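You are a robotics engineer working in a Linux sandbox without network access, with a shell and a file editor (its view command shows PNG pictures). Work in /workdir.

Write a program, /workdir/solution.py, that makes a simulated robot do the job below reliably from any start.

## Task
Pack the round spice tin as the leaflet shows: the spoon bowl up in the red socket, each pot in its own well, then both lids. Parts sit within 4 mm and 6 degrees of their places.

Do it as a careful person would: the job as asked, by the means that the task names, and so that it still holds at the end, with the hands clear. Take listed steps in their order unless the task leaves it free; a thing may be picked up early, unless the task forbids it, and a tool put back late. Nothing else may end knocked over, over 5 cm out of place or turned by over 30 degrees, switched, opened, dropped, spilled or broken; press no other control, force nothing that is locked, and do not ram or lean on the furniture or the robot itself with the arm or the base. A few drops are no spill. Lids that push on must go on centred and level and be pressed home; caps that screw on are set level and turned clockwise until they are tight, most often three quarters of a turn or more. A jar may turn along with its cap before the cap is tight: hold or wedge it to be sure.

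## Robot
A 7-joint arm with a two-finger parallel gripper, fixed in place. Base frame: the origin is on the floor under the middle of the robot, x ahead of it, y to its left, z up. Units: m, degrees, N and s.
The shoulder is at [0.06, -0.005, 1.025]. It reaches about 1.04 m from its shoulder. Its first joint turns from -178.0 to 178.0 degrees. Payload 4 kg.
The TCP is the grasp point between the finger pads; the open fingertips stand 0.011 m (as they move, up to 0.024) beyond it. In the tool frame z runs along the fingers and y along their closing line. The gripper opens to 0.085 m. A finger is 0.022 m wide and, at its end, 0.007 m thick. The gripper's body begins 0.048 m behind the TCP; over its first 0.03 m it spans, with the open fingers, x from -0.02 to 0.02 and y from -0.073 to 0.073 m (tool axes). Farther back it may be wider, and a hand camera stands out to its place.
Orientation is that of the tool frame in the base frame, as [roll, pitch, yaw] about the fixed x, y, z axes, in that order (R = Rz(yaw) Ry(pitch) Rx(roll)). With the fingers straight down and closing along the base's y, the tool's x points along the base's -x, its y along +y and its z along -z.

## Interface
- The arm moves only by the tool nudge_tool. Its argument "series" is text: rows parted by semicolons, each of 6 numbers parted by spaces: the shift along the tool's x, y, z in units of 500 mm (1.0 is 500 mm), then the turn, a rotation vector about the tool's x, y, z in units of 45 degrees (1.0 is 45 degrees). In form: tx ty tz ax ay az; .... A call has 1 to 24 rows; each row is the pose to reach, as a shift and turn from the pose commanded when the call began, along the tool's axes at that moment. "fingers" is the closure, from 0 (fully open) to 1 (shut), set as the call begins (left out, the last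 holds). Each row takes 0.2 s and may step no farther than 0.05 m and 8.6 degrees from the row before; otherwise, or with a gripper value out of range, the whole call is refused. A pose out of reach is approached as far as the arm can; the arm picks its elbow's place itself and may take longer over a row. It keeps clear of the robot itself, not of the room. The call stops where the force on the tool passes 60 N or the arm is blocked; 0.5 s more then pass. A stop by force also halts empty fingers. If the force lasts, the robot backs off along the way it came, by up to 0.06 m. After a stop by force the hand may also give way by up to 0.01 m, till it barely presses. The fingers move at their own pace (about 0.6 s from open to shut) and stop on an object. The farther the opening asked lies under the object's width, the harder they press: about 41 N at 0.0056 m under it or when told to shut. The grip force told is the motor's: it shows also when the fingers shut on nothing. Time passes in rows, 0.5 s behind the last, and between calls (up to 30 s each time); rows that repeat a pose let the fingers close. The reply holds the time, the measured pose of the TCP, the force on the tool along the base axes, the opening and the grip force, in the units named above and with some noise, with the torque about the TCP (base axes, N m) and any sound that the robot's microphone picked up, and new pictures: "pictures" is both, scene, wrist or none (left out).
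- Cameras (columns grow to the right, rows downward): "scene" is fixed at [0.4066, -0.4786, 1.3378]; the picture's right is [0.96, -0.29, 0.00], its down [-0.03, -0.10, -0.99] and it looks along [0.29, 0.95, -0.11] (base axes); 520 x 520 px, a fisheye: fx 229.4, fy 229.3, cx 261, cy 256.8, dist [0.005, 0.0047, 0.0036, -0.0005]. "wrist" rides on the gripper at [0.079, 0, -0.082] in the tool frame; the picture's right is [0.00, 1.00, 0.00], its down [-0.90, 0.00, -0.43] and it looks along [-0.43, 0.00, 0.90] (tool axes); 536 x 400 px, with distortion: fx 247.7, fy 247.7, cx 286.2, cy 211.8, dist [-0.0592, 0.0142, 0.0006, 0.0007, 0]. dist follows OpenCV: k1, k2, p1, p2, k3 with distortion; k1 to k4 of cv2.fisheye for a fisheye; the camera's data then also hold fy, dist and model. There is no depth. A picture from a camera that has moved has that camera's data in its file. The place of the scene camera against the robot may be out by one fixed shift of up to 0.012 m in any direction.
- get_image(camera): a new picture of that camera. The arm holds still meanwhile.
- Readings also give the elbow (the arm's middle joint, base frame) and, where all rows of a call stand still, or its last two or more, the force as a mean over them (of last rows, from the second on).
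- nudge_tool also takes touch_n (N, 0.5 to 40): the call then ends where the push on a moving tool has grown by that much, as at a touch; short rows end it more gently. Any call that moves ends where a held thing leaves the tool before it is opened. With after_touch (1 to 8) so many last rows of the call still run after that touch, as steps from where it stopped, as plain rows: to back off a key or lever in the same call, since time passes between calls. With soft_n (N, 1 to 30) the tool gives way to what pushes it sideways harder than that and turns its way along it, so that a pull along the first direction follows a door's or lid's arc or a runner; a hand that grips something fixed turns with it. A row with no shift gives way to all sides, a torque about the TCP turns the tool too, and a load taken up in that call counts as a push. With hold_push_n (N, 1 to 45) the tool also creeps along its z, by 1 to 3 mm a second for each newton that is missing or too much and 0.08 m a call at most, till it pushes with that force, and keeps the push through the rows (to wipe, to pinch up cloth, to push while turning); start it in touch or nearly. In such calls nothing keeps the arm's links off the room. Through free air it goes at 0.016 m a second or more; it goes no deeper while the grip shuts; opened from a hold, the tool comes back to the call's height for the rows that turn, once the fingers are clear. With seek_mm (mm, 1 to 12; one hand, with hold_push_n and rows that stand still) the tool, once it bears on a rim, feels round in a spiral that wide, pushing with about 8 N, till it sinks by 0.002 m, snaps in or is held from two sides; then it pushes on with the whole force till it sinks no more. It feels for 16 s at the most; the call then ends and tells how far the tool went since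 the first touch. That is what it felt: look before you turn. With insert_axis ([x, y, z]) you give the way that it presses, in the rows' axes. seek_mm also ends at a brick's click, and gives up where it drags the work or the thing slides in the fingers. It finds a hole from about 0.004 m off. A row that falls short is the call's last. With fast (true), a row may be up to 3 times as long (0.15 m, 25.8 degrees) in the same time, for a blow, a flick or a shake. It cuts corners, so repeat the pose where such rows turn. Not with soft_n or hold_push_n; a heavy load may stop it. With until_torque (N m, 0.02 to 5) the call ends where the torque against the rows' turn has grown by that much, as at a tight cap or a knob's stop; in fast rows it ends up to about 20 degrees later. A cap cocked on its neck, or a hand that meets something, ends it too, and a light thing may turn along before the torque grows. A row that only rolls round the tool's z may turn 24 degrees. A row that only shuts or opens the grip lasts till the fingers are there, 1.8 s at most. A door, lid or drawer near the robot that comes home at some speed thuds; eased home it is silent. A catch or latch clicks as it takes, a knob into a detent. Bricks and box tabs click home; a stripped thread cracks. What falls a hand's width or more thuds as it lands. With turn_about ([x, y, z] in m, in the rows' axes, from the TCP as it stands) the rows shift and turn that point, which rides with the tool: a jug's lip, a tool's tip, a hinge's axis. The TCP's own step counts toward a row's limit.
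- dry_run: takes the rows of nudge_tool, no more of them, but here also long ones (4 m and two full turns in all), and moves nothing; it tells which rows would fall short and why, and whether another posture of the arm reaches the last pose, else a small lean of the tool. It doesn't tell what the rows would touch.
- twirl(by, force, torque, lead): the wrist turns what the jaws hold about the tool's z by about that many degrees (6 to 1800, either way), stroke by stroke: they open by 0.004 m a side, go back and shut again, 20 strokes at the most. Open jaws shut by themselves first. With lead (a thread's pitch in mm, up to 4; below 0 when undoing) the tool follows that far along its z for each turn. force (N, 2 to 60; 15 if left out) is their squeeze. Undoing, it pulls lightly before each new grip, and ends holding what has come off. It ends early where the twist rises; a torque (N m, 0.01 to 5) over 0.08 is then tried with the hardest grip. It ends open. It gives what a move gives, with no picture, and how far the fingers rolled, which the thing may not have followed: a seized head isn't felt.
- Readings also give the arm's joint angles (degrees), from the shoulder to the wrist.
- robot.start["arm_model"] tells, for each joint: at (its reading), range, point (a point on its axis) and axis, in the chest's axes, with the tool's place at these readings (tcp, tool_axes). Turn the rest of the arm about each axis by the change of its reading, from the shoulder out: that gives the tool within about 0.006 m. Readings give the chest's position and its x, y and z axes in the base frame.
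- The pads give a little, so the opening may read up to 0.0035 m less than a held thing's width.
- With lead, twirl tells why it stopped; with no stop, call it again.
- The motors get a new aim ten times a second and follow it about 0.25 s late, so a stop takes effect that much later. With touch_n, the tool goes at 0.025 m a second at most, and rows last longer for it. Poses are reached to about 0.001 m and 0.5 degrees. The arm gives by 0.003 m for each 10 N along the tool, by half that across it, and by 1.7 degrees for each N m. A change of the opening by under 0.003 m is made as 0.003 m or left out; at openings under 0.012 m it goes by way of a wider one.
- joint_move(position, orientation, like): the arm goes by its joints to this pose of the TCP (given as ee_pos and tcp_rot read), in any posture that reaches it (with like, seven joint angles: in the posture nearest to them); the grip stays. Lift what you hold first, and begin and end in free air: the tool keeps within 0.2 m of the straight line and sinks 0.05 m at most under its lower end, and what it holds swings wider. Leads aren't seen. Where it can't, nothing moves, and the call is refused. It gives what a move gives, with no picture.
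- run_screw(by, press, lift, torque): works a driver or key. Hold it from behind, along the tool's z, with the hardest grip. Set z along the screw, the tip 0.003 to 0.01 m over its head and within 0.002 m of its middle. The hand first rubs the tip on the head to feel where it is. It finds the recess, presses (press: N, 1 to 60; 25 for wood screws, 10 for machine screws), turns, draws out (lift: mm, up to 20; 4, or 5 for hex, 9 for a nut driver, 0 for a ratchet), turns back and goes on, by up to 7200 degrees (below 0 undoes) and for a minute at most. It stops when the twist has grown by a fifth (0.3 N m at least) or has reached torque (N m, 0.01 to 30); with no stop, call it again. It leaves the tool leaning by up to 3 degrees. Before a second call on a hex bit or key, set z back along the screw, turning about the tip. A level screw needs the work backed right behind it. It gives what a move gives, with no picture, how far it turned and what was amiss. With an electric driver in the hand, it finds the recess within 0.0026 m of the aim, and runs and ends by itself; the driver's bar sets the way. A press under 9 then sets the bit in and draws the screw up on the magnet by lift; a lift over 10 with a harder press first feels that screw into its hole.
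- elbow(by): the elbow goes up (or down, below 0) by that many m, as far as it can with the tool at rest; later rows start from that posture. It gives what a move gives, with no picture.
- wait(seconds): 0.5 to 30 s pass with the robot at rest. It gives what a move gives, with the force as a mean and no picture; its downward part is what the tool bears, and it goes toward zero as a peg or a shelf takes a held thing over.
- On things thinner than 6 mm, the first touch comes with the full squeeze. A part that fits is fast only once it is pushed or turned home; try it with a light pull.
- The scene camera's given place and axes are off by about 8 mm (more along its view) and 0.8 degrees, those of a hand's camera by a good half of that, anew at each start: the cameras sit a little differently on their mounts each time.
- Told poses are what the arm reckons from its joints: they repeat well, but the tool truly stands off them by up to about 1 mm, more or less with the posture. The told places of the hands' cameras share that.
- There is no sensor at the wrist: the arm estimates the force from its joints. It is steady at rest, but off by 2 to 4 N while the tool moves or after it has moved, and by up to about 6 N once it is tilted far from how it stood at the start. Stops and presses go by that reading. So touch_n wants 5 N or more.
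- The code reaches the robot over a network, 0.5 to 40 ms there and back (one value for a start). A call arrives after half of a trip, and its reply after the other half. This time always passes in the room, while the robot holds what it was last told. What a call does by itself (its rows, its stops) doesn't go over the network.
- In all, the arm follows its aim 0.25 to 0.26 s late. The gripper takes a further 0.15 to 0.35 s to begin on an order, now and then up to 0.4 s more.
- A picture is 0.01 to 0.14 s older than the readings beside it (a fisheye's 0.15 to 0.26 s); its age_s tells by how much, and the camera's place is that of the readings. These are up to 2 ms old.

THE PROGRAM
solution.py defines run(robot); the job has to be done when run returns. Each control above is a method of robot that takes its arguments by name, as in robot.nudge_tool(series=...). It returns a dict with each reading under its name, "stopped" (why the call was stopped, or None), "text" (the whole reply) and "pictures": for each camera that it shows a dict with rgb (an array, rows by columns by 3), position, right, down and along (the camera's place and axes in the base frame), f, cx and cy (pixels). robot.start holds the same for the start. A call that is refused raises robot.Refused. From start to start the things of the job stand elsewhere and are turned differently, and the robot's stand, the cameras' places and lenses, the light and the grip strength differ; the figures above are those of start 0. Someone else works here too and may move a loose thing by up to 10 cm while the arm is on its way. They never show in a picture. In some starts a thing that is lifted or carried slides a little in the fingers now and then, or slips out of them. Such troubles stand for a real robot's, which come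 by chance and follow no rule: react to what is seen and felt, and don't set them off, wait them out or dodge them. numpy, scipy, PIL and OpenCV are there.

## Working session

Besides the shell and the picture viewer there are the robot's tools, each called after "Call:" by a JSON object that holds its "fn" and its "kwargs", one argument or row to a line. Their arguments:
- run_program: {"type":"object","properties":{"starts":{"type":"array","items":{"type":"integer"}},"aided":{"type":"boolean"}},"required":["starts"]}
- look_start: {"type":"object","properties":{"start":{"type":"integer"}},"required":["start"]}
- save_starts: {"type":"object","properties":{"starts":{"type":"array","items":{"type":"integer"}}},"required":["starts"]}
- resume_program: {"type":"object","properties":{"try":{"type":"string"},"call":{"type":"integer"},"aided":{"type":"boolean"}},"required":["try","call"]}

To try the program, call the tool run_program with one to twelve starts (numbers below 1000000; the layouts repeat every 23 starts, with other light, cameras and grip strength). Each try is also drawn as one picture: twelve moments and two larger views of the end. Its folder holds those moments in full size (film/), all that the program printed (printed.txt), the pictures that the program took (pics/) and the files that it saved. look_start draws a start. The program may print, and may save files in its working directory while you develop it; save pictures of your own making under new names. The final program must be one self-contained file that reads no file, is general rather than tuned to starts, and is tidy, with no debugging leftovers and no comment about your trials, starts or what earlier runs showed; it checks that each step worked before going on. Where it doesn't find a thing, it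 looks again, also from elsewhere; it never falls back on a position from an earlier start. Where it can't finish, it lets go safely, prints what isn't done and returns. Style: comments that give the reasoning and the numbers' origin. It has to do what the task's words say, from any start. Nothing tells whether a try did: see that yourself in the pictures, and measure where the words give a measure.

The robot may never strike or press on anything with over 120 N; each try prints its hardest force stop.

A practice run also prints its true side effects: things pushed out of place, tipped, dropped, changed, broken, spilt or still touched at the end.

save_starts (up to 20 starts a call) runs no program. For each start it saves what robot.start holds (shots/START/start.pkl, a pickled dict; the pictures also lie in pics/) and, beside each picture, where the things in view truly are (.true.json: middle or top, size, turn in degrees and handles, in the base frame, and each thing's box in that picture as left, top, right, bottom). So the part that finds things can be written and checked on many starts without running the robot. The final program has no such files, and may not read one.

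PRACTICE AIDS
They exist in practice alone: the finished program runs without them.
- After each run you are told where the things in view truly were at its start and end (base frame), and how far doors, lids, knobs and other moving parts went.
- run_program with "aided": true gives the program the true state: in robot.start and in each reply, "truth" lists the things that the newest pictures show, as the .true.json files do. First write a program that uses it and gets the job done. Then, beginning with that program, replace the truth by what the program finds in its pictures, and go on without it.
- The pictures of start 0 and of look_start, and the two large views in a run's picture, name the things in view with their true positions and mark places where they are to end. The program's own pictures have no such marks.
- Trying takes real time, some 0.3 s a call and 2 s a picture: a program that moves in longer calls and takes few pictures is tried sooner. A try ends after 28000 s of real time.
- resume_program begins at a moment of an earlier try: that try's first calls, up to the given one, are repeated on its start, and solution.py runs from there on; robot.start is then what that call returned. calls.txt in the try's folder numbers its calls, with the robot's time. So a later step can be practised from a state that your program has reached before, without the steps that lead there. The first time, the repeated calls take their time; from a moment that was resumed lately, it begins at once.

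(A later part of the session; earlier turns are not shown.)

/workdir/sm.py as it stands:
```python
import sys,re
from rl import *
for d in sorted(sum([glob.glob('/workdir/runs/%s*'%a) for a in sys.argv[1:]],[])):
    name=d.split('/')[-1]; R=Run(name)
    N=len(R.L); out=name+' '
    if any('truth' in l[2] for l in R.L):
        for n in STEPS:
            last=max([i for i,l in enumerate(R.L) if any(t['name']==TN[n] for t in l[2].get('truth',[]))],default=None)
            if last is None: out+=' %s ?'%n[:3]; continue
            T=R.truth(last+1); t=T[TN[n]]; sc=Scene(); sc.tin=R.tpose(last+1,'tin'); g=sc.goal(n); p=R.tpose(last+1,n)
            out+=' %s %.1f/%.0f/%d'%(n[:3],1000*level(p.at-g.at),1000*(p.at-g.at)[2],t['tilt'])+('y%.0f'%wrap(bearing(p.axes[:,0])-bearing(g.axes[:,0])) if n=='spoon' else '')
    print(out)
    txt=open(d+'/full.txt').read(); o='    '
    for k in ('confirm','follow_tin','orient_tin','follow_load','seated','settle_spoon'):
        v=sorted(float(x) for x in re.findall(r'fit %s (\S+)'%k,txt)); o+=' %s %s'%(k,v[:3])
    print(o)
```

Call:
{"fn": "run_program", "kwargs": {
  "starts": [38,39,40,41,42,43,44,45,46,47,48,49],
  "aided": true
}}

```text
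start 38: the program ran to its end; ended at 360 s after 170 calls; force stops 0; side effects: none; picture: runs/029_start38/film.png
truly, at the start (base frame, m): round spice tin middle [0.618, 0.074, 0.832], turned -90.0 degrees; white spice pot middle [0.692, 0.229, 0.816], turned -90.0 degrees; yellow spice pot middle [0.568, -0.078, 0.816], turned -90.0 degrees; red spice pot middle [0.535, 0.347, 0.816], turned -174.0 degrees; green spice pot middle [0.544, 0.229, 0.816], turned -90.0 degrees; brown spice pot middle [0.688, 0.306, 0.816], turned -90.0 degrees; black spice pot middle [0.618, 0.224, 0.816], turned -90.0 degrees; orange spice pot middle [0.618, 0.301, 0.816], turned -90.0 degrees; brass spice spoon middle [0.668, -0.079, 0.822], turned -90.0 degrees; clear inner lid middle [0.589, 0.493, 0.798], turned -97.0 degrees; steel tin lid middle [0.618, -0.251, 0.807], turned -90.0 degrees
truly, at the end (base frame, m): round spice tin middle [0.618, 0.074, 0.832], turned -90.0 degrees; steel tin lid middle [0.617, 0.074, 0.885], turned -51.0 degrees; long blue board middle [0.618, 0.094, 0.784], turned -90.0 degrees; spoon rest middle [0.668, -0.078, 0.8], turned -90.0 degrees; spice leaflet middle [0.83, 0.29, 0.913], turned -90.0 degrees
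truly, parts that move: kettle switch turns from 0 (shut) to 14 (open) degrees: -0 at the start, -0 to -0 on the way, -0 at the end; kettle lid turns from 0 (shut) to 82 (open) degrees: -0 at the start, -0 to -0 on the way, -0 at the end; dial turns from 0 (shut) to 355 (open) degrees: 0 at the start, 0 to 0 on the way, 0 at the end
[170] The tin is packed and closed.

start 39: the program ran to its end; ended at 366 s after 172 calls; force stops 0; side effects: none; picture: runs/029_start39/film.png
truly, at the start (base frame, m): round spice tin middle [0.568, 0.224, 0.832], turned -90.0 degrees; white spice pot middle [0.716, 0.175, 0.807], turned -38.0 degrees; yellow spice pot middle [0.709, 0.051, 0.809], turned 77.0 degrees; red spice pot middle [0.498, 0.456, 0.816], turned -90.0 degrees; green spice pot middle [0.467, 0.377, 0.816], turned -103.0 degrees; brown spice pot middle [0.625, 0.414, 0.816], turned 78.0 degrees; black spice pot middle [0.568, 0.374, 0.816], turned -90.0 degrees; orange spice pot middle [0.568, 0.451, 0.816], turned -90.0 degrees; clear inner lid middle [0.568, 0.604, 0.798], turned -90.0 degrees; steel tin lid middle [0.557, -0.153, 0.807], turned 112.0 degrees; spoon rest middle [0.618, 0.072, 0.8], turned -90.0 degrees; sponge middle [0.78, -0.11, 0.796]
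truly, at the end (base frame, m): round spice tin middle [0.568, 0.224, 0.832], turned -90.0 degrees; steel tin lid middle [0.568, 0.223, 0.885], turned 159.0 degrees; spoon rest middle [0.618, 0.072, 0.8], turned -90.0 degrees; long blue board middle [0.568, 0.244, 0.784], turned -90.0 degrees
truly, parts that move: dial turns from 0 (shut) to 355 (open) degrees: 0 at the start, 0 to 0 on the way, 0 at the end; kettle lid turns from 0 (shut) to 82 (open) degrees: -0 at the start, -0 to -0 on the way, -0 at the end
[172] The tin is packed and closed.

start 40: the program ran to its end; ended at 367 s after 173 calls; force stops 0; side effects: none; picture: runs/029_start40/film.png
truly, at the start (base frame, m): round spice tin middle [0.618, 0.024, 0.832], turned -90.0 degrees; white spice pot middle [0.692, 0.179, 0.816], turned -90.0 degrees; yellow spice pot middle [0.521, -0.133, 0.816], turned 140.0 degrees; red spice pot middle [0.548, 0.256, 0.816], turned -90.0 degrees; green spice pot middle [0.544, 0.179, 0.816], turned -90.0 degrees; brown spice pot middle [0.688, 0.256, 0.816], turned -90.0 degrees; black spice pot middle [0.618, 0.174, 0.816], turned -90.0 degrees; orange spice pot middle [0.618, 0.251, 0.816], turned -90.0 degrees; brass spice spoon middle [0.668, -0.129, 0.822], turned -90.0 degrees; clear inner lid middle [0.606, 0.432, 0.798], turned -177.0 degrees; steel tin lid middle [0.591, -0.299, 0.807], turned 178.0 degrees; long blue board middle [0.618, 0.044, 0.784], turned -90.0 degrees; spoon rest middle [0.668, -0.128, 0.8], turned -90.0 degrees
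truly, at the end (base frame, m): round spice tin middle [0.618, 0.024, 0.832], turned -90.0 degrees; steel tin lid middle [0.617, 0.024, 0.885], turned -155.0 degrees; long blue board middle [0.618, 0.044, 0.784], turned -90.0 degrees; spice leaflet middle [0.83, 0.24, 0.913], turned -90.0 degrees; spoon rest middle [0.668, -0.128, 0.8], turned -90.0 degrees
truly, parts that move: kettle switch turns from 0 (shut) to 14 (open) degrees: -0 at the start, -0 to -0 on the way, -0 at the end; dial turns from 0 (shut) to 355 (open) degrees: 0 at the start, 0 to 0 on the way, 0 at the end; kettle lid turns from 0 (shut) to 82 (open) degrees: -0 at the start, -0 to -0 on the way, -0 at the end
[154] steel lid: it was not where it had been seen
[173] The tin is packed and closed.

start 41: the program ran to its end; ended at 363 s after 172 calls; force stops 0; side effects: none; picture: runs/029_start41/film.png
truly, at the start (base frame, m): round spice tin middle [0.618, 0.024, 0.832], turned -90.0 degrees; white spice pot middle [0.692, 0.179, 0.816], turned -90.0 degrees; yellow spice pot middle [0.78, -0.016, 0.807], turned 160.0 degrees; red spice pot middle [0.51, 0.202, 0.816], turned -93.0 degrees; green spice pot middle [0.56, -0.102, 0.816], turned -175.0 degrees; brown spice pot middle [0.688, 0.256, 0.816], turned -90.0 degrees; black spice pot middle [0.618, 0.174, 0.816], turned -90.0 degrees; orange spice pot middle [0.618, 0.251, 0.816], turned -90.0 degrees; brass spice spoon middle [0.668, -0.129, 0.822], turned -90.0 degrees; clear inner lid middle [0.575, 0.459, 0.798], turned 127.0 degrees; steel tin lid middle [0.643, -0.352, 0.807], turned 4.0 degrees; spoon rest middle [0.668, -0.128, 0.8], turned -90.0 degrees; long blue board middle [0.618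, 0.044, 0.784], turned -90.0 degrees; sponge middle [0.83, -0.31, 0.796]
truly, at the end (base frame, m): round spice tin middle [0.618, 0.024, 0.832], turned -90.0 degrees; steel tin lid middle [0.618, 0.024, 0.885], turned 34.0 degrees; long blue board middle [0.618, 0.044, 0.784], turned -90.0 degrees; spice leaflet middle [0.83, 0.24, 0.913], turned -90.0 degrees; spoon rest middle [0.668, -0.128, 0.8], turned -90.0 degrees
truly, parts that move: kettle switch turns from 0 (shut) to 14 (open) degrees: -0 at the start, -0 to -0 on the way, -0 at the end; dial turns from 0 (shut) to 355 (open) degrees: 0 at the start, 0 to 0 on the way, 0 at the end; kettle lid turns from 0 (shut) to 82 (open) degrees: -0 at the start, -0 to -0 on the way, -0 at the end
[172] The tin is packed and closed.

start 42: the program ran to its end; ended at 419 s after 191 calls; force stops 0; side effects: none; picture: runs/029_start42/film.png
truly, at the start (base frame, m): round spice tin middle [0.618, 0.224, 0.832], turned -90.0 degrees; white spice pot middle [0.692, 0.379, 0.816], turned -90.0 degrees; yellow spice pot middle [0.563, 0.044, 0.816], turned 11.0 degrees; red spice pot middle [0.548, 0.456, 0.816], turned -90.0 degrees; green spice pot middle [0.544, 0.379, 0.816], turned -90.0 degrees; brown spice pot middle [0.688, 0.456, 0.816], turned -90.0 degrees; black spice pot middle [0.618, 0.374, 0.816], turned -90.0 degrees; orange spice pot middle [0.618, 0.451, 0.816], turned -90.0 degrees; brass spice spoon middle [0.668, 0.071, 0.822], turned -90.0 degrees; clear inner lid middle [0.583, 0.63, 0.798], turned -161.0 degrees; steel tin lid middle [0.576, -0.103, 0.807], turned -179.0 degrees; spoon rest middle [0.668, 0.072, 0.8], turned -90.0 degrees; long blue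 board middle [0.618, 0.244, 0.784], turned -90.0 degrees; foil sachet middle [0.859, 0.16, 0.784], turned -99.0 degrees
truly, at the end (base frame, m): round spice tin middle [0.618, 0.224, 0.832], turned -90.0 degrees; steel tin lid middle [0.618, 0.224, 0.885], turned -154.0 degrees; spoon rest middle [0.668, 0.072, 0.8], turned -90.0 degrees; long blue board middle [0.618, 0.244, 0.784], turned -90.0 degrees
truly, parts that move: kettle switch turns from 0 (shut) to 14 (open) degrees: -0 at the start, -0 to -0 on the way, -0 at the end; kettle lid turns from 0 (shut) to 82 (open) degrees: -0 at the start, -0 to -0 on the way, -0 at the end
[51] yellow: it slipped out of the fingers
[107] green: it slipped out of the fingers
[191] The tin is packed and closed.

start 43: the program ran to its end; ended at 363 s after 173 calls; force stops 0; side effects: none; picture: runs/029_start43/film.png
truly, at the start (base frame, m): round spice tin middle [0.618, 0.024, 0.832], turned -90.0 degrees; white spice pot middle [0.692, 0.179, 0.816], turned -90.0 degrees; yellow spice pot middle [0.521, -0.139, 0.816], turned 1.0 degrees; red spice pot middle [0.548, 0.256, 0.816], turned -90.0 degrees; green spice pot middle [0.544, 0.179, 0.816], turned -90.0 degrees; brown spice pot middle [0.688, 0.256, 0.816], turned -90.0 degrees; black spice pot middle [0.618, 0.174, 0.816], turned -90.0 degrees; orange spice pot middle [0.618, 0.251, 0.816], turned -90.0 degrees; brass spice spoon middle [0.668, -0.129, 0.822], turned -90.0 degrees; clear inner lid middle [0.618, 0.404, 0.798], turned -90.0 degrees; steel tin lid middle [0.574, -0.313, 0.807], turned 67.0 degrees
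truly, at the end (base frame, m): round spice tin middle [0.618, 0.024, 0.832], turned -90.0 degrees; steel tin lid middle [0.617, 0.024, 0.885], turned 99.0 degrees; long blue board middle [0.618, 0.044, 0.784], turned -90.0 degrees; spice leaflet middle [0.83, 0.24, 0.913], turned -90.0 degrees; spoon rest middle [0.668, -0.128, 0.8], turned -90.0 degrees
truly, parts that move: kettle switch turns from 0 (shut) to 14 (open) degrees: -0 at the start, -0 to -0 on the way, -0 at the end; dial turns from 0 (shut) to 355 (open) degrees: 0 at the start, 0 to 0 on the way, 0 at the end; kettle lid turns from 0 (shut) to 82 (open) degrees: -0 at the start, -0 to -0 on the way, -0 at the end
[92] green: it was not where it had been seen
[173] The tin is packed and closed.

start 44: the program ran to its end; ended at 547 s after 132 calls; force stops 0; side effects: none; picture: runs/029_start44/film.png
truly, at the start (base frame, m): round spice tin middle [0.668, 0.124, 0.832], turned -90.0 degrees; yellow spice pot middle [0.587, -0.027, 0.816], turned -39.0 degrees; red spice pot middle [0.598, 0.356, 0.816], turned -90.0 degrees; green spice pot middle [0.594, 0.279, 0.816], turned -90.0 degrees; brown spice pot middle [0.738, 0.356, 0.816], turned -90.0 degrees; orange spice pot middle [0.668, 0.351, 0.816], turned -90.0 degrees; brass spice spoon middle [0.718, -0.029, 0.822], turned -90.0 degrees; clear inner lid middle [0.668, 0.504, 0.798], turned -90.0 degrees; steel tin lid middle [0.66, -0.237, 0.807], turned -120.0 degrees
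truly, at the end (base frame, m): round spice tin middle [0.668, 0.123, 0.832], turned -86.0 degrees; white spice pot middle [0.742, 0.279, 0.816], turned -90.0 degrees; yellow spice pot middle [0.587, -0.027, 0.816], turned -39.0 degrees; red spice pot middle [0.598, 0.356, 0.816], turned -90.0 degrees; green spice pot middle [0.594, 0.279, 0.816], turned -90.0 degrees; brown spice pot middle [0.738, 0.356, 0.816], turned -90.0 degrees; black spice pot middle [0.668, 0.274, 0.816], turned -90.0 degrees; orange spice pot middle [0.668, 0.351, 0.816], turned -90.0 degrees; brass spice spoon middle [0.647, 0.124, 0.805], turned -14.0 degrees; clear inner lid middle [0.668, 0.504, 0.798], turned -90.0 degrees; steel tin lid middle [0.66, -0.237, 0.807], turned -120.0 degrees; long blue board middle [0.668, 0.144, 0.784], turned -90.0 degrees; spoon rest middle [0.718, -0.028, 0.8], turned -90.0 degrees
[20] spoon: it slipped out of the fingers
[36] spoon: the fingers closed to 13.6 mm, not on its 6 mm
[50] spoon: it slipped out of the fingers
[65] spoon: the fingers met something on the way down
[76] spoon: the fingers met something on the way down
[85] spoon: it was not where it had been seen
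[96] spoon: the fingers met something on the way down
[108] spoon: the fingers met something on the way down
[119] spoon: the fingers met something on the way down
[130] spoon: the fingers met something on the way down
[132] Not done: spoon, red, yellow, white, brown, green, orange, black, clear lid, steel lid.

start 45: the program ran to its end; ended at 359 s after 169 calls; force stops 0; side effects: none; picture: runs/029_start45/film.png
truly, at the start (base frame, m): round spice tin middle [0.644, 0.189, 0.832], turned 1.0 degrees; white spice pot middle [0.823, 0.069, 0.807], turned 164.0 degrees; yellow spice pot middle [0.618, 0.022, 0.816], turned -90.0 degrees; red spice pot middle [0.598, 0.406, 0.816], turned -90.0 degrees; green spice pot middle [0.594, 0.329, 0.816], turned -90.0 degrees; brown spice pot middle [0.738, 0.406, 0.816], turned -90.0 degrees; black spice pot middle [0.668, 0.324, 0.816], turned -90.0 degrees; orange spice pot middle [0.668, 0.401, 0.816], turned -90.0 degrees; brass spice spoon middle [0.718, 0.021, 0.822], turned -90.0 degrees; clear inner lid middle [0.668, 0.554, 0.798], turned -90.0 degrees; steel tin lid middle [0.689, -0.118, 0.807], turned -173.0 degrees
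truly, at the end (base frame, m): round spice tin middle [0.644, 0.189, 0.832], turned 1.0 degrees; steel tin lid middle [0.644, 0.189, 0.885], turned -152.0 degrees; long blue board middle [0.668, 0.194, 0.784], turned -90.0 degrees; spoon rest middle [0.718, 0.022, 0.8], turned -90.0 degrees
truly, parts that move: kettle switch turns from 0 (shut) to 14 (open) degrees: -0 at the start, -0 to -0 on the way, -0 at the end; kettle lid turns from 0 (shut) to 82 (open) degrees: -0 at the start, -0 to -0 on the way, -0 at the end
[169] The tin is packed and closed.

start 46: the program ran to its end; ended at 460 s after 202 calls; force stops 0; side effects: none; picture: runs/029_start46/film.png
truly, at the start (base frame, m): round spice tin middle [0.568, 0.124, 0.832], turned -90.0 degrees; white spice pot middle [0.642, 0.279, 0.816], turned -90.0 degrees; yellow spice pot middle [0.518, -0.028, 0.816], turned -90.0 degrees; red spice pot middle [0.47, 0.366, 0.816], turned 100.0 degrees; green spice pot middle [0.494, 0.279, 0.816], turned -90.0 degrees; brown spice pot middle [0.638, 0.356, 0.816], turned -90.0 degrees; black spice pot middle [0.568, 0.274, 0.816], turned -90.0 degrees; orange spice pot middle [0.568, 0.351, 0.816], turned -90.0 degrees; brass spice spoon middle [0.618, -0.029, 0.822], turned -90.0 degrees; clear inner lid middle [0.568, 0.504, 0.798], turned -90.0 degrees; steel tin lid middle [0.564, -0.218, 0.807], turned -119.0 degrees; spoon rest middle [0.618, -0.028, 0.8], turned -90.0 degrees; long blue board middle [0.568, 0.144, 0.784], turned -90.0 degrees
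truly, at the end (base frame, m): round spice tin middle [0.568, 0.124, 0.832], turned -90.0 degrees; steel tin lid middle [0.567, 0.124, 0.885], turned -82.0 degrees; long blue board middle [0.568, 0.144, 0.784], turned -90.0 degrees; spoon rest middle [0.618, -0.028, 0.8], turned -90.0 degrees; spice leaflet middle [0.78, 0.34, 0.913], turned -90.0 degrees
truly, parts that move: kettle switch turns from 0 (shut) to 14 (open) degrees: -0 at the start, -0 to -0 on the way, -0 at the end; kettle lid turns from 0 (shut) to 82 (open) degrees: -0 at the start, -0 to -0 on the way, -0 at the end; dial turns from 0 (shut) to 355 (open) degrees: 0 at the start, 0 to 0 on the way, 0 at the end
[51] yellow: it slipped out of the fingers
[62] yellow: it slipped out of the fingers
[118] green: it slipped out of the fingers
[202] The tin is packed and closed.

start 47: the program ran to its end; ended at 355 s after 169 calls; force stops 0; side effects: none; picture: runs/029_start47/film.png
truly, at the start (base frame, m): round spice tin middle [0.624, 0.078, 0.832], turned -94.0 degrees; white spice pot middle [0.742, 0.229, 0.816], turned -90.0 degrees; yellow spice pot middle [0.632, -0.12, 0.816], turned 96.0 degrees; red spice pot middle [0.598, 0.306, 0.816], turned -90.0 degrees; green spice pot middle [0.594, 0.229, 0.816], turned -90.0 degrees; brown spice pot middle [0.738, 0.306, 0.816], turned -90.0 degrees; black spice pot middle [0.668, 0.224, 0.816], turned -90.0 degrees; orange spice pot middle [0.668, 0.301, 0.816], turned -90.0 degrees; clear inner lid middle [0.668, 0.454, 0.798], turned -90.0 degrees; steel tin lid middle [0.668, -0.321, 0.807], turned 74.0 degrees
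truly, at the end (base frame, m): round spice tin middle [0.624, 0.078, 0.832], turned -94.0 degrees; steel tin lid middle [0.624, 0.077, 0.885], turned 117.0 degrees; long blue board middle [0.668, 0.094, 0.784], turned -90.0 degrees; spoon rest middle [0.718, -0.078, 0.8], turned -90.0 degrees
truly, parts that move: dial turns from 0 (shut) to 355 (open) degrees: 0 at the start, 0 to 0 on the way, 0 at the end
[169] The tin is packed and closed.

start 48: the program ran to its end; ended at 687 s after 167 calls; force stops 0; side effects: none; picture: runs/029_start48/film.png
truly, at the start (base frame, m): round spice tin middle [0.53, 0.195, 0.832], turned 86.0 degrees; white spice pot middle [0.642, 0.329, 0.816], turned -90.0 degrees; yellow spice pot middle [0.518, 0.022, 0.816], turned -90.0 degrees; red spice pot middle [0.498, 0.406, 0.816], turned -90.0 degrees; green spice pot middle [0.494, 0.329, 0.816], turned -90.0 degrees; brown spice pot middle [0.638, 0.406, 0.816], turned -90.0 degrees; black spice pot middle [0.568, 0.324, 0.816], turned -90.0 degrees; orange spice pot middle [0.568, 0.401, 0.816], turned -90.0 degrees; brass spice spoon middle [0.618, 0.021, 0.822], turned -90.0 degrees; clear inner lid middle [0.568, 0.554, 0.798], turned -90.0 degrees; steel tin lid middle [0.525, -0.15, 0.807], turned -157.0 degrees; spoon rest middle [0.618, 0.022, 0.8], turned -90.0 degrees; sponge middle [0.78, -0.16, 0.796]
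truly, at the end (base frame, m): round spice tin middle [0.53, 0.195, 0.832], turned 86.0 degrees; white spice pot middle [0.642, 0.329, 0.816], turned -90.0 degrees; yellow spice pot middle [0.518, 0.022, 0.816], turned -90.0 degrees; red spice pot middle [0.498, 0.406, 0.816], turned -90.0 degrees; green spice pot middle [0.494, 0.329, 0.816], turned -90.0 degrees; brown spice pot middle [0.638, 0.406, 0.816], turned -90.0 degrees; black spice pot middle [0.568, 0.324, 0.816], turned -90.0 degrees; orange spice pot middle [0.568, 0.401, 0.816], turned -90.0 degrees; brass spice spoon middle [0.644, -0.024, 0.791], turned 119.0 degrees; clear inner lid middle [0.568, 0.554, 0.798], turned -90.0 degrees; steel tin lid middle [0.525, -0.15, 0.807], turned -157.0 degrees; spoon rest middle [0.607, 0.044, 0.8], turned -98.0 degrees; long blue board middle [0.568, 0.194, 0.784], turned -90.0 degrees
[19] spoon: it slipped out of the fingers
[57] spoon: there was no room or reach for the hand
[71] spoon: it slipped out of the fingers
[105] spoon: there was no room or reach for the hand
[119] spoon: there was no room or reach for the hand
[151] spoon: there was no room or reach for the hand
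[165] spoon: there was no room or reach for the hand
[167] Not done: spoon, red, yellow, white, brown, green, orange, black, clear lid, steel lid.

start 49: the program ran to its end; ended at 357 s after 168 calls; force stops 0; side effects: none; picture: runs/029_start49/film.png
truly, at the start (base frame, m): round spice tin middle [0.573, 0.175, 0.832], turned 3.0 degrees; white spice pot middle [0.692, 0.329, 0.816], turned -90.0 degrees; yellow spice pot middle [0.528, 0.02, 0.816], turned -95.0 degrees; red spice pot middle [0.548, 0.406, 0.816], turned -90.0 degrees; green spice pot middle [0.544, 0.329, 0.816], turned -90.0 degrees; brown spice pot middle [0.688, 0.406, 0.816], turned -90.0 degrees; black spice pot middle [0.618, 0.324, 0.816], turned -90.0 degrees; orange spice pot middle [0.618, 0.401, 0.816], turned -90.0 degrees; brass spice spoon middle [0.668, 0.021, 0.822], turned -90.0 degrees; clear inner lid middle [0.618, 0.554, 0.798], turned -90.0 degrees; steel tin lid middle [0.603, -0.206, 0.807], turned 106.0 degrees; long blue board middle [0.618, 0.194, 0.784], turned -90.0 degrees
truly, at the end (base frame, m): round spice tin middle [0.573, 0.175, 0.832], turned 3.0 degrees; steel tin lid middle [0.573, 0.175, 0.885], turned 141.0 degrees; long blue board middle [0.618, 0.194, 0.784], turned -90.0 degrees; spoon rest middle [0.668, 0.022, 0.8], turned -90.0 degrees
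truly, parts that move: kettle switch turns from 0 (shut) to 14 (open) degrees: -0 at the start, -0 to -0 on the way, -0 at the end; kettle lid turns from 0 (shut) to 82 (open) degrees: -0 at the start, -0 to -0 on the way, -0 at the end; dial turns from 0 (shut) to 355 (open) degrees: 0 at the start, 0 to 0 on the way, 0 at the end
[168] The tin is packed and closed.
```

```bash
cd /workdir && python sm.py 029 2>&1 | cut -c1-230; for s in 44 48; do echo == $s; sed -n '/^14 /,$p' runs/029_start$s/full.txt | grep -v "fit " | cut -c1-170 | head -60; done
```

```text
029_start38  spo 1.4/0/0y0 red 0.5/-0/0 yel 0.5/-0/0 whi 0.0/-0/0 bro 1.0/-0/0 gre 1.0/-0/0 ora 1.0/-0/0 bla 1.3/-0/0 cle 1.4/-0/0 ste 1.0/0/0
     confirm [0.41, 0.64, 0.64] follow_tin [0.62, 0.65, 0.67] orient_tin [0.49, 0.49, 0.51] follow_load [0.36, 0.38, 0.38] seated [0.4, 0.41, 0.41] settle_spoon []
029_start39  spo 0.4/0/0y0 red 1.0/-0/0 yel 1.0/-0/0 whi 1.0/-0/0 bro 1.0/-0/0 gre 1.0/-0/0 ora 1.5/-0/0 bla 1.3/-0/0 cle 0.0/-0/0 ste 1.0/0/0
     confirm [0.41, 0.64, 0.64] follow_tin [0.58, 0.64, 0.67] orient_tin [0.49, 0.5, 0.51] follow_load [0.27, 0.4, 0.4] seated [0.39, 0.43, 0.46] settle_spoon []
029_start40  spo 1.7/0/3y0 red 0.5/-0/0 yel 1.0/-0/0 whi 1.0/-0/0 bro 1.0/-0/0 gre 1.0/-0/0 ora 1.3/-0/0 bla 1.3/-0/0 cle 1.4/-0/0 ste 1.0/0/0
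     confirm [0.45, 0.47, 0.63] follow_tin [0.61, 0.64, 0.66] orient_tin [0.48, 0.5, 0.5] follow_load [0.33, 0.36, 0.39] seated [0.42, 0.44, 0.45] settle_spoon []
029_start41  spo 0.4/0/0y0 red 1.0/-0/0 yel 1.5/-0/0 whi 1.0/-0/0 bro 1.0/-0/0 gre 1.0/-0/0 ora 1.3/-0/0 bla 1.5/-0/0 cle 1.0/-0/0 ste 0.0/0/0
     confirm [0.36, 0.61, 0.63] follow_tin [0.59, 0.63, 0.69] orient_tin [0.45, 0.47, 0.47] follow_load [0.36, 0.38, 0.38] seated [0.41, 0.43, 0.43] settle_spoon []
029_start42  spo 0.4/0/0y-1 red 0.5/-0/0 yel 0.5/-0/0 whi 0.0/-0/0 bro 2.0/-0/0 gre 1.4/-0/0 ora 0.5/-0/0 bla 1.5/-0/0 cle 0.0/-0/0 ste 0.0/0/0
     confirm [0.43, 0.61, 0.61] follow_tin [0.63, 0.64, 0.65] orient_tin [0.4, 0.43, 0.44] follow_load [0.34, 0.34, 0.35] seated [0.37, 0.38, 0.39] settle_spoon []
029_start43  spo 0.4/0/0y0 red 0.5/-0/0 yel 0.5/-0/0 whi 1.0/-0/0 bro 0.0/-0/0 gre 1.0/-0/0 ora 1.3/-0/0 bla 1.3/-0/0 cle 1.0/-0/0 ste 1.0/0/0
     confirm [0.34, 0.42, 0.55] follow_tin [0.54, 0.59, 0.6] orient_tin [0.35, 0.35, 0.38] follow_load [0.26, 0.28, 0.32] seated [0.36, 0.39, 0.41] settle_spoon []
029_start44  spo 58.6/-17/72y72 red 288.2/-4/0 yel 226.3/-4/0 whi 172.7/-4/0 bro 301.1/-4/0 gre 118.0/-4/0 ora 266.9/-4/0 bla 135.8/-4/0 cle 381.0/-64/0 ste 360.1/-78/0
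     confirm [0.33, 0.33, 0.34] follow_tin [0.77, 0.77, 0.78] orient_tin [0.52, 0.53, 0.53] follow_load [] seated [] settle_spoon []
029_start45  spo 0.7/0/0y0 red 0.8/-0/0 yel 0.9/-0/0 whi 1.0/-0/0 bro 1.0/-0/0 gre 0.1/-0/0 ora 1.4/-0/0 bla 0.9/-0/0 cle 0.0/-0/0 ste 0.0/0/0
     confirm [0.41, 0.49, 0.53] follow_tin [0.65, 0.67, 0.74] orient_tin [0.48, 0.48, 0.48] follow_load [0.35, 0.37, 0.38] seated [0.37, 0.39, 0.39] settle_spoon []
029_start46  spo 0.4/0/0y1 red 1.0/-0/0 yel 1.0/-0/0 whi 1.0/-0/0 bro 0.0/-0/0 gre 1.0/-0/0 ora 0.5/-0/0 bla 1.5/-0/0 cle 1.0/-0/0 ste 1.0/0/0
     confirm [0.41, 0.54, 0.57] follow_tin [0.62, 0.63, 0.64] orient_tin [0.43, 0.43, 0.44] follow_load [0.31, 0.32, 0.34] seated [0.36, 0.39, 0.39] settle_spoon []
029_start47  spo 0.5/0/0y-1 red 0.4/-0/0 yel 1.1/-0/0 whi 1.0/-0/0 bro 0.9/-0/0 gre 0.8/-0/0 ora 1.2/-0/0 bla 0.6/-0/0 cle 1.0/-0/0 ste 1.0/0/0
     confirm [0.4, 0.53, 0.53] follow_tin [0.56, 0.6, 0.63] orient_tin [0.41, 0.43, 0.44] follow_load [0.36, 0.37, 0.37] seated [0.29, 0.33, 0.33] settle_spoon []
029_start48  spo 216.3/-31/88y33 red 177.9/-4/0 yel 152.4/-4/0 whi 174.6/-4/0 bro 182.5/-4/0 gre 197.4/-4/0 ora 180.0/-4/0 bla 163.6/-4/0 cle 361.0/-64/0 ste 345.0/-78/0
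     confirm [0.35, 0.45, 0.48] follow_tin [0.78, 0.79, 0.79] orient_tin [0.44, 0.45, 0.45] follow_load [] seated [] settle_spoon []
029_start49  spo 1.5/0/3y0 red 1.4/-0/0 yel 1.1/-0/0 whi 1.0/-0/0 bro 0.9/-0/0 gre 1.1/-0/0 ora 1.2/-0/0 bla 0.7/-0/0 cle 0.0/-0/0 ste 0.0/0/0
     confirm [0.39, 0.63, 0.64] follow_tin [0.65, 0.67, 0.69] orient_tin [0.49, 0.49, 0.49] follow_load [0.23, 0.35, 0.38] seated [0.42, 0.42, 0.44] settle_spoon []
== 44
14 pick>move t48.7 [0.7239, -0.0277, 0.959] gap38.4 F[-0.5, 1.5, 1.3]   
15 pick>move t50.2 [0.7242, -0.0282, 0.8876] gap38.4 F[1.5, 1.0, -0.2]   PIC
   confirm spoon True [ 0.2 -1.  -0. ] tilt 0/2
16 pick>move t51.2 [0.725, -0.03, 0.8794] gap38.4 F[1.7, 0.6, -0.8]   
17 pick>feel t53.6 [0.725, -0.03, 0.8552] gap38.4 F[1.3, 2.3, 0.8]   
18 pick>grip>fingers t55.5 [0.725, -0.03, 0.8552] gap15.6 F[0.8, 1.8, -0.1]   
19 pick>lift>move t57.4 [0.7249, -0.0298, 0.9589] gap15.6 F[1.3, 2.1, 0.4]   
20 place>line_up>move t59.2 [0.5958, 0.1234, 0.9589] gap0.0 F[-0.7, 1.6, -1.6] stopped in row 7: the held thing left the tool; the commanded pose is now the measured one 
PRINT spoon: it slipped out of the fingers
21 recover>fingers t61.4 [0.5957, 0.1239, 0.9587] gap22.8 F[-0.3, 3.0, -0.3]   
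22 settle_spoon>locate_tin>look_down>move t62.9 [0.6132, 0.1115, 0.9475] gap85.2 F[1.1, 3.3, 0.0]   PIC
   orient_tin True [-0.1 -0.2 -0.2] tilt 0/0 yaw -90.0/-90.0
23 settle_spoon>move t64.7 [0.5977, 0.1244, 0.9222] gap85.2 F[2.3, 0.7, 2.1]   PIC
   follow_tin True [ 0.2 -0.6 -0.2] tilt 0/0
   settle_spoon False x -46.8 y 55.4 tilt 105 yaw 46
24 pick>locate>look_down>move t66.6 [0.5412, 0.1107, 0.982] gap85.2 F[1.6, 2.0, -1.3]   PIC
25 pick>locate>move t71.1 [0.58, 0.0964, 0.9462] gap85.2 F[0.6, 2.1, -0.3]   PIC
26 pick>locate>move t76.1 [0.5732, 0.1246, 0.9461] gap85.2 F[1.6, 2.2, 0.9]   
27 pick>locate>move t79.5 [0.57, 0.1396, 0.9464] gap85.2 F[1.4, 0.9, 1.8]   PIC
   find_fallen spoon [ 6.6  3.  -6.8] tilt 97/105
   find spoon True [ 6.6  3.  -6.8] tilt 97/105
28 pick>locate>look_down>move t100.7 [0.5822, 0.0482, 0.939] gap85.2 F[1.4, 1.3, 0.5]   PIC
29 pick>locate>move t105.3 [0.6181, 0.0302, 0.9229] gap85.2 F[0.4, 2.5, -1.4]   PIC
30 pick>locate>move t110.3 [0.6153, 0.0583, 0.9224] gap85.2 F[0.3, 2.2, 0.2]   
31 pick>locate>move t113.6 [0.6144, 0.074, 0.9236] gap85.2 F[3.3, -0.6, 0.3]   PIC
   find_fallen spoon [ 4.2  4.1 -5.7] tilt 93/105
   find spoon True [ 4.2  4.1 -5.7] tilt 93/105
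   plan_grasp spoon lean -90 twist 59 gap 0.028
32 pick>move t130.6 [0.6449, 0.0805, 0.9652] gap28.0 F[0.9, 1.6, 2.2]   
33 pick>move t132.3 [0.6447, 0.0801, 0.8655] gap28.0 F[-0.3, 2.3, -0.8]   PIC
   confirm spoon True [ 3.6  4.1 -4. ] tilt 92/105
34 pick>move t133.4 [0.6444, 0.0808, 0.8603] gap28.0 F[-0.7, 0.6, -0.7]   
35 pick>feel t136.5 [0.6444, 0.0808, 0.8223] gap28.0 F[0.9, 0.2, 0.1]   
36 pick>grip>fingers t138.4 [0.6444, 0.0796, 0.8222] gap13.6 F[1.7, -1.7, -0.4]   
PRINT spoon: the fingers closed to 13.6 mm, not on its 6 mm
37 recover>fingers t140.4 [0.6444, 0.0804, 0.8228] gap23.2 F[0.8, 1.3, -0.8]   
38 recover>lift>move t142.1 [0.6443, 0.08, 0.9212] gap23.6 F[-0.1, 1.0, -2.3]   
39 settle_spoon>locate_tin>look_down>move t144.5 [0.6138, 0.112, 0.9472] gap85.2 F[2.3, 1.3, -0.6]   PIC
   orient_tin True [-0.2 -0.4 -0.2] tilt 0/0 yaw -87.1/-87.0
40 settle_spoon>move t146.3 [0.597, 0.1214, 0.9214] gap85.2 F[-1.8, 1.3, -1.0]   PIC
   follow_tin True [-0.  -0.6 -0.2] tilt 0/0
   settle_spoon False x -46.1 y 55.9 tilt 105 yaw 46
41 pick>locate>look_down>move t148.0 [0.5771, 0.0499, 0.9448] gap85.2 F[0.9, 1.5, -0.8]   PIC
42 pick>locate>move t152.6 [0.6147, 0.0324, 0.9229] gap85.2 F[1.0, 0.2, 0.1]   PIC
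43 pick>locate>move t157.6 [0.6116, 0.0601, 0.9229] gap85.2 F[1.5, 2.4, -0.5]   
44 pick>locate>move t160.9 [0.6091, 0.0747, 0.9227] gap85.2 F[1.1, 2.5, -0.2]   PIC
   find_fallen spoon [ 2.1 -1.1 -2.2] tilt 102/105
   find spoon True [ 2.1 -1.1 -2.2] tilt 102/105
   plan_grasp spoon lean -105 twist 62 gap 0.028
45 pick>move t180.1 [0.6452, 0.0767, 0.9699] gap28.4 F[1.2, 2.9, -1.9]   
46 pick>move t181.9 [0.6454, 0.0771, 0.871] gap28.4 F[0.9, 1.9, 0.5]   PIC
   confirm spoon True [ 2.1 -1.1 -2.2] tilt 103/105
47 pick>move t182.9 [0.6441, 0.077, 0.8639] gap28.4 F[1.7, -0.1, -0.7]   
48 pick>feel t186.1 [0.6451, 0.0767, 0.8261] gap28.4 F[1.6, 2.0, 0.3]   
49 pick>grip>fingers t188.4 [0.6461, 0.0769, 0.8294] gap3.6 F[0.8, 0.8, 2.7]   
50 pick>lift>move t190.4 [0.6454, 0.0771, 0.9654] gap0.0 F[2.4, 4.6, -0.1] stopped in row 8: the held thing left the tool; the commanded pose is now the measured one  
PRINT spoon: it slipped out of the fingers
51 recover>fingers t192.3 [0.6454, 0.0772, 0.9653] gap22.8 F[2.2, 4.1, 0.2]   
52 settle_spoon>locate_tin>look_down>move t194.9 [0.613, 0.1131, 0.9474] gap85.2 F[1.1, -0.1, -0.5]   PIC
   orient_tin True [-0.3 -0.3 -0.1] tilt 0/0 yaw -86.0/-86.0
== 48
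14 pick>move t48.0 [0.6263, 0.0226, 0.9582] gap38.0 F[-0.1, 0.1, 0.8]   
15 pick>move t49.5 [0.6272, 0.0227, 0.8857] gap38.0 F[0.7, 0.1, -0.5]   PIC
   confirm spoon True [-0.4 -0.6  0. ] tilt 0/2
16 pick>move t50.5 [0.6264, 0.0206, 0.8778] gap38.0 F[2.0, 0.1, 1.9]   
17 pick>feel t52.6 [0.6275, 0.0203, 0.8534] gap38.0 F[2.0, 0.5, 1.3]   
18 pick>grip>fingers t54.6 [0.6276, 0.0203, 0.8537] gap15.5 F[2.1, 0.6, 2.0]   
19 pick>lift>move t55.7 [0.6266, 0.0206, 0.9103] gap0.0 F[1.3, 0.0, -1.3] stopped in row 4: the held thing left the tool; the commanded pose is now the measured one  
PRINT spoon: it slipped out of the fingers
20 recover>fingers t57.6 [0.6267, 0.0206, 0.9103] gap22.7 F[1.3, 0.1, -1.4]   
21 recover>lift>move t58.5 [0.6267, 0.0205, 0.9225] gap22.7 F[1.0, -0.4, -0.4]   
22 settle_spoon>locate_tin>look_down>move t60.7 [0.4778, 0.1738, 0.9477] gap85.3 F[1.1, -1.2, 1.0]   PIC
   orient_tin True [-0.3  0.2 -0. ] tilt 0/0 yaw 86.4/86.0
23 settle_spoon>move t65.8 [0.6003, 0.1898, 0.9219] gap85.3 F[-0.1, 0.3, 0.3]   PIC
   follow_tin True [-0.8  0.5 -0. ] tilt 0/0
   settle_spoon False x -25.1 y -160.6 tilt 88 yaw 117
24 pick>locate>look_down>move t71.2 [0.5704, 0.0185, 0.9824] gap85.3 F[0.4, 0.5, 0.3]   PIC
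25 pick>locate>move t75.8 [0.6064, -0.0021, 0.9461] gap85.3 F[-1.6, 1.2, -0.6]   PIC
26 pick>locate>move t80.8 [0.6048, 0.0264, 0.9466] gap85.3 F[1.2, -1.2, -1.1]   
27 pick>locate>move t84.1 [0.6039, 0.0411, 0.9457] gap85.3 F[0.5, -0.8, 0.7]   PIC
   find_fallen spoon [-0.8  0.2  1.1] tilt 86/88
   find spoon True [-0.8  0.2  1.1] tilt 86/88
28 pick>locate>look_down>move t103.5 [0.5224, 0.0128, 0.9357] gap85.3 F[0.0, -0.2, 0.0]   PIC
29 pick>locate>move t108.0 [0.5566, -0.0064, 0.9223] gap85.3 F[0.0, 0.9, -0.3]   PIC
30 pick>locate>move t113.2 [0.5571, 0.0217, 0.9235] gap85.3 F[1.7, -0.3, -0.4]   
31 pick>locate>move t116.5 [0.5551, 0.0361, 0.9235] gap85.3 F[1.6, -1.0, 1.4]   PIC
   find_fallen spoon [-0.7  0.2  1.2] tilt 86/88
   find spoon True [-0.7  0.2  1.2] tilt 86/88
   plan_grasp spoon lean 75 twist -72 gap 0.013
32 pick>move t137.2 [0.5668, 0.0369, 0.9555] gap12.7 F[-0.5, 1.3, -2.3]   
33 pick>move t138.8 [0.5692, 0.0374, 0.9612] gap12.7 F[-0.4, 1.3, -1.1]   
34 pick>move t140.7 [0.5688, 0.038, 0.8566] gap12.7 F[0.4, 1.4, 0.6]   PIC
   confirm spoon True [-0.7  0.1  1.2] tilt 86/88
35 pick>move t141.7 [0.569, 0.0383, 0.8485] gap12.7 F[0.0, 1.2, 0.6]   
36 pick>feel t144.9 [0.5691, 0.0373, 0.8148] gap13.2 F[-1.4, 1.4, 6.0]   
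37 pick>grip>fingers t146.8 [0.5688, 0.0368, 0.8147] gap6.7 F[-0.4, 0.1, 5.1]   
38 pick>lift>move t149.2 [0.5687, 0.0373, 0.9616] gap6.7 F[-0.2, 1.0, -1.3]   
39 pick>lift>move t150.1 [0.5685, 0.0373, 0.9651] gap6.7 F[0.3, 1.4, -2.2]   
40 lay_spoon>move t151.5 [0.6183, 0.0091, 0.9664] gap6.7 F[-0.6, 1.9, -0.9]   
41 lay_spoon>move t153.2 [0.6177, 0.0106, 0.8495] gap6.7 F[0.4, 1.0, 2.2]   
42 lay_spoon>feel t155.4 [0.6181, 0.0099, 0.837] gap6.7 F[0.7, 1.0, 2.0] stopped in row 7: the force on the tool changed by as much as was asked; the commanded pose now l
43 lay_spoon>let_go>fingers t157.1 [0.6172, 0.0101, 0.8371] gap16.0 F[1.3, 0.8, 1.3]   
44 lay_spoon>let_go>lift>move t158.8 [0.6172, 0.0105, 0.923] gap16.0 F[-0.5, 0.2, -0.8]   
45 settle_spoon>locate_tin>look_down>move t162.8 [0.4786, 0.1744, 0.9462] gap85.3 F[0.7, -1.1, 0.6]   PIC
   orient_tin True [-0.4  0.3  0. ] tilt 0/0 yaw 86.4/86.0
46 settle_spoon>move t167.9 [0.5997, 0.1907, 0.9225] gap85.3 F[-0.4, -0.1, 0.8]   PIC
   follow_tin True [-0.8  0.5  0. ] tilt 0/0
   settle_spoon False x 21.5 y -183.6 tilt 90 yaw 95
47 pick>locate>look_down>move t172.9 [0.5642, -0.0021, 0.9551] gap85.3 F[0.0, 0.0, -0.8]   
48 pick>locate>look_down>move t174.1 [0.5627, -0.0114, 0.9559] gap85.3 F[0.7, 1.0, -0.4]   PIC
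49 pick>locate>move t178.7 [0.5961, -0.033, 0.9233] gap85.3 F[0.4, 1.4, 0.4]   PIC
50 pick>locate>move t183.7 [0.5972, -0.0051, 0.9237] gap85.3 F[0.9, 0.2, -1.1]   
51 pick>locate>move t187.0 [0.5968, 0.0098, 0.9236] gap85.3 F[-0.3, 0.4, 2.2]   PIC
   find_fallen spoon [-0.1  0.5  1.4] tilt 88/90
   find spoon True [-0.1  0.5  1.4] tilt 88/90
   plan_grasp None
52 pick>drag>move t209.6 [0.6174, -0.0193, 0.9205] gap0.0 F[0.2, 0.8, 0.7]   
53 pick>drag>move t211.0 [0.6174, -0.0194, 0.8685] gap0.0 F[0.9, -0.2, 0.0]   
54 pick>drag>feel t214.5 [0.6181, -0.0195, 0.8256] gap0.0 F[-0.1, 0.3, 3.1] stopped in row 15: the force on the tool changed by as much as was asked; the commanded pose n
55 pick>drag>wipe t218.8 [0.6521, -0.052, 0.8127] gap0.0 F[-4.6, 4.7, 7.1]   
56 pick>drag>lift>move t220.8 [0.6526, -0.0544, 0.917] gap0.0 F[0.5, 0.0, -2.3]   
```

```bash
cd /workdir && cat t15.py t28.py; python t15.py 029_start44 15 22 spoon; python t15.py 029_start48 14 21 spoon
```

```text
import sys
from rl import *
R=Run(sys.argv[1]); a,b=int(sys.argv[2]),int(sys.argv[3]); name=sys.argv[4] if len(sys.argv)>4 else 'spoon'
for n in range(a,b+1):
    r=R.L[n-1][2]; t=[t for t in r.get('truth',[]) if t['name']==TN[name]]
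    tool=tool_pose(r)
    print(n,R.where(n)[-28:],'gap %.1f f %.0f'%(r['finger_gap']*1000,r['finger_force']),'head %.0f lean %.0f'%(heading(tool),leaning(tool)),*([t[0]['centre'],t[0]['yaw'],t[0]['tilt'],'in tool',np.round(tool.inverse()(t[0]['centre'])*1000,1)] if t else []))
import sys
from rl import *
for nm,R in runs('01[3-9]','02'):
    L=R.L
    for n in range(2,len(L)):
        k,kw,r,w=L[n]; p=L[n-1][2]
        if 'finger_gap' not in r or 'finger_gap' not in p: continue
        if p['finger_force']>10 and p['finger_gap']>0.002 and 'fingers' not in kw and (r['finger_gap']<0.002 or 'left the' in (r['stopped'] or '')):
            T0={t['name']:t for t in p.get('truth',[])}; T1=R.truth(n+3)
            c=[(np.linalg.norm(np.array(t['centre'])-p['ee_pos']),k) for k,t in T0.items() if k in TN.values() and 'spice tin' not in k]
            if not c: continue
            name=min(c)[1]
            print(nm,n+1,w[-30:],name[:12],'dz %.0f dxy %.0f'%(1000*(r['ee_pos'][2]-p['ee_pos'][2]),1000*level(np.subtract(r['ee_pos'],p['ee_pos']))),(r['stopped'] or '')[:30],'| moved %.0f tilt %s'%(1000*level(np.subtract(T1[name]['centre'],T0[name]['centre'])),T1[name]['tilt']), r.get('sound',''))
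15 pick>move gap 38.4 f 0 head 0 lean 0 [0.718, -0.029, 0.822] -90.0 2 in tool [-6.3  0.7 65.6]
16 pick>move gap 38.4 f 0 head 0 lean 0 [0.718, -0.029, 0.822] -90.0 2 in tool [-7.1 -1.1 57.4]
17 pick>feel gap 38.4 f 0 head 0 lean 0 [0.718, -0.029, 0.822] -90.0 2 in tool [-7.1 -1.1 33.2]
18 pick>grip>fingers gap 15.6 f 22 head 0 lean -0 [0.719, -0.029, 0.822] -90.0 3 in tool [-5.8 -0.9 33.2]
19 pick>lift>move gap 15.6 f 22 head 0 lean -0 [0.718, -0.029, 0.926] -90.0 3 in tool [-6.7 -0.7 32.9]
20 place>line_up>move gap 0.0 f 16 head -0 lean -0 [0.637, 0.068, 0.806] -44.0 105 in tool [ 41.6  55.1 152.9]
21 recover>fingers gap 22.8 f 0 head 0 lean -0 [0.637, 0.068, 0.806] -44.0 105 in tool [ 41.6  55.9 152.6]
22 on>locate_tin>look_down>move gap 85.2 f 0 head 12 lean 14 [0.637, 0.068, 0.806] -44.0 105 in tool [-19.4  47.  141. ]
14 pick>move gap 38.0 f 0 head -0 lean -10 [0.618, 0.021, 0.822] -90.0 2 in tool [ 15.7   1.9 135.5]
15 pick>move gap 38.0 f 0 head -0 lean -10 [0.618, 0.021, 0.822] -90.0 2 in tool [ 2.1  1.8 64.3]
16 pick>move gap 38.0 f 0 head -1 lean -10 [0.618, 0.021, 0.822] -90.0 2 in tool [ 1.5 -0.2 56.4]
17 pick>feel gap 38.0 f 0 head -0 lean -10 [0.618, 0.021, 0.822] -90.0 2 in tool [-4.  -0.7 32.6]
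18 pick>grip>fingers gap 15.5 f 25 head -0 lean -10 [0.618, 0.021, 0.822] -90.0 2 in tool [-4.  -0.7 32.9]
19 pick>lift>move gap 0.0 f 19 head -0 lean -10 [0.572, 0.032, 0.791] -157.0 88 in tool [-33.6 -11.4 126.8]
20 recover>fingers gap 22.7 f 0 head -0 lean -10 [0.572, 0.032, 0.791] -157.0 88 in tool [-33.7 -11.4 126.8]
21 recover>lift>move gap 22.7 f 0 head -0 lean -10 [0.572, 0.032, 0.791] -157.0 88 in tool [-31.6 -11.5 138.9]
```

```bash
cd /workdir && ls runs | cut -c1-3 | uniq -c | tr '\n' ' '; echo; python t28.py 2>&1 | cut -c1-170
```

```text
      1 003       1 004       1 005       2 006       6 007       1 008      10 009       1 010       1 011       1 012       3 013      12 014       6 015       4 016       4 017       4 018       2 019       6 020       4 021       4 022       3 023       3 024       4 025      12 026       4 027       6 028      12 029 
014_start4 51 pick>lift>move yellow spice dz 68 dxy 1 stopped in row 4: the held thi | moved 3 tilt 0 
014_start6 155 pick>lift>move steel tin li dz 66 dxy 0 stopped in row 4: the held thi | moved 0 tilt 0 
015_start13 50 pick>lift>move brass spice  dz 105 dxy 0 stopped in row 7: the held thi | moved 26 tilt 108 
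017_start17 19 _until>pick>lift>move brass spice  dz 74 dxy 1 stopped in row 5: the held thi | moved 1 tilt 3 
017_start2 33 lift>move brass spice  dz 70 dxy 1 stopped in row 5: the held thi | moved 0 tilt 2 
018_start2 35 move brass spice  dz 1 dxy 73 stopped in row 11: the held th | moved 45 tilt 90 
020_start13 126 pick>lift>move black spice  dz 100 dxy 0 stopped in row 6: the held thi | moved 3 tilt 0 
020_start19 132 pick>lift>move black spice  dz 102 dxy 1 stopped in row 6: the held thi | moved 0 tilt 0 
020_start2 71 pick>lift>move white spice  dz 99 dxy 0 stopped in row 6: the held thi | moved 3 tilt 0 
020_start2 127 pick>lift>move orange spice dz 108 dxy 1 stopped in row 7: the held thi | moved 1 tilt 0 
020_start21 37 pick>lift>move red spice po dz 106 dxy 1 stopped in row 6: the held thi | moved 4 tilt 0 
021_start13 102 _until>swing_spoon>move brass spice  dz -28 dxy 96 stopped in row 10: the held th | moved 121 tilt 106 
021_start4 142 lift>move brass spice  dz 64 dxy 0 stopped in row 4: the held thi | moved 4 tilt 8 
022_start13 111 _until>swing_spoon>move brass spice  dz 1 dxy 4 stopped in row 3: the held thi | moved 44 tilt 80 
023_start4 125 _until>swing_spoon>move brass spice  dz -1 dxy 3 stopped in row 3: the held thi | moved 42 tilt 90 
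026_start26 119 place>line_up>move orange spice dz 0 dxy 195 stopped in row 9: the held thi | moved 213 tilt 91 
026_start28 144 pick>lift>move clear inner  dz 71 dxy 1 stopped in row 5: the held thi | moved 2 tilt 0 
026_start30 62 pick>lift>move yellow spice dz 64 dxy 1 stopped in row 4: the held thi | moved 3 tilt 0 
026_start31 164 pick>lift>move steel tin li dz 68 dxy 1 stopped in row 4: the held thi | moved 1 tilt 0 
026_start35 108 pick>lift>move green spice  dz 96 dxy 0 stopped in row 6: the held thi | moved 4 tilt 0 
027_start13 54 pick>lift>move red spice po dz 93 dxy 1 stopped in row 6: the held thi | moved 9 tilt 0 
027_start4 80 place>_line_up>move yellow spice dz -1 dxy 114 stopped in row 4: the held thi | moved 50 tilt 0 
028_start20 69 pick>lift>move yellow spice dz 99 dxy 0 stopped in row 6: the held thi | moved 4 tilt 0 
028_start4 96 pick>lift>move yellow spice dz 73 dxy 1 stopped in row 5: the held thi | moved 652 tilt 0 
029_start42 51 pick>lift>move yellow spice dz 100 dxy 1 stopped in row 6: the held thi | moved 8 tilt 0 
029_start42 107 pick>lift>move green spice  dz 73 dxy 0 stopped in row 5: the held thi | moved 4 tilt 0 
029_start44 20 place>line_up>move brass spice  dz 0 dxy 200 stopped in row 7: the held thi | moved 126 tilt 105 
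029_start44 50 pick>lift>move brass spice  dz 136 dxy 1 stopped in row 8: the held thi | moved 57 tilt 72 
029_start46 51 pick>lift>move yellow spice dz 109 dxy 1 stopped in row 7: the held thi | moved 1 tilt 0 
029_start46 62 pick>lift>move yellow spice dz 91 dxy 0 stopped in row 6: the held thi | moved 2 tilt 0 
029_start46 118 pick>lift>move green spice  dz 83 dxy 1 stopped in row 5: the held thi | moved 4 tilt 0 
029_start48 19 pick>lift>move brass spice  dz 57 dxy 1 stopped in row 4: the held thi | moved 47 tilt 88 
029_start48 71 pick>lift>move brass spice  dz 69 dxy 1 stopped in row 4: the held thi | moved 2 tilt 121 
```

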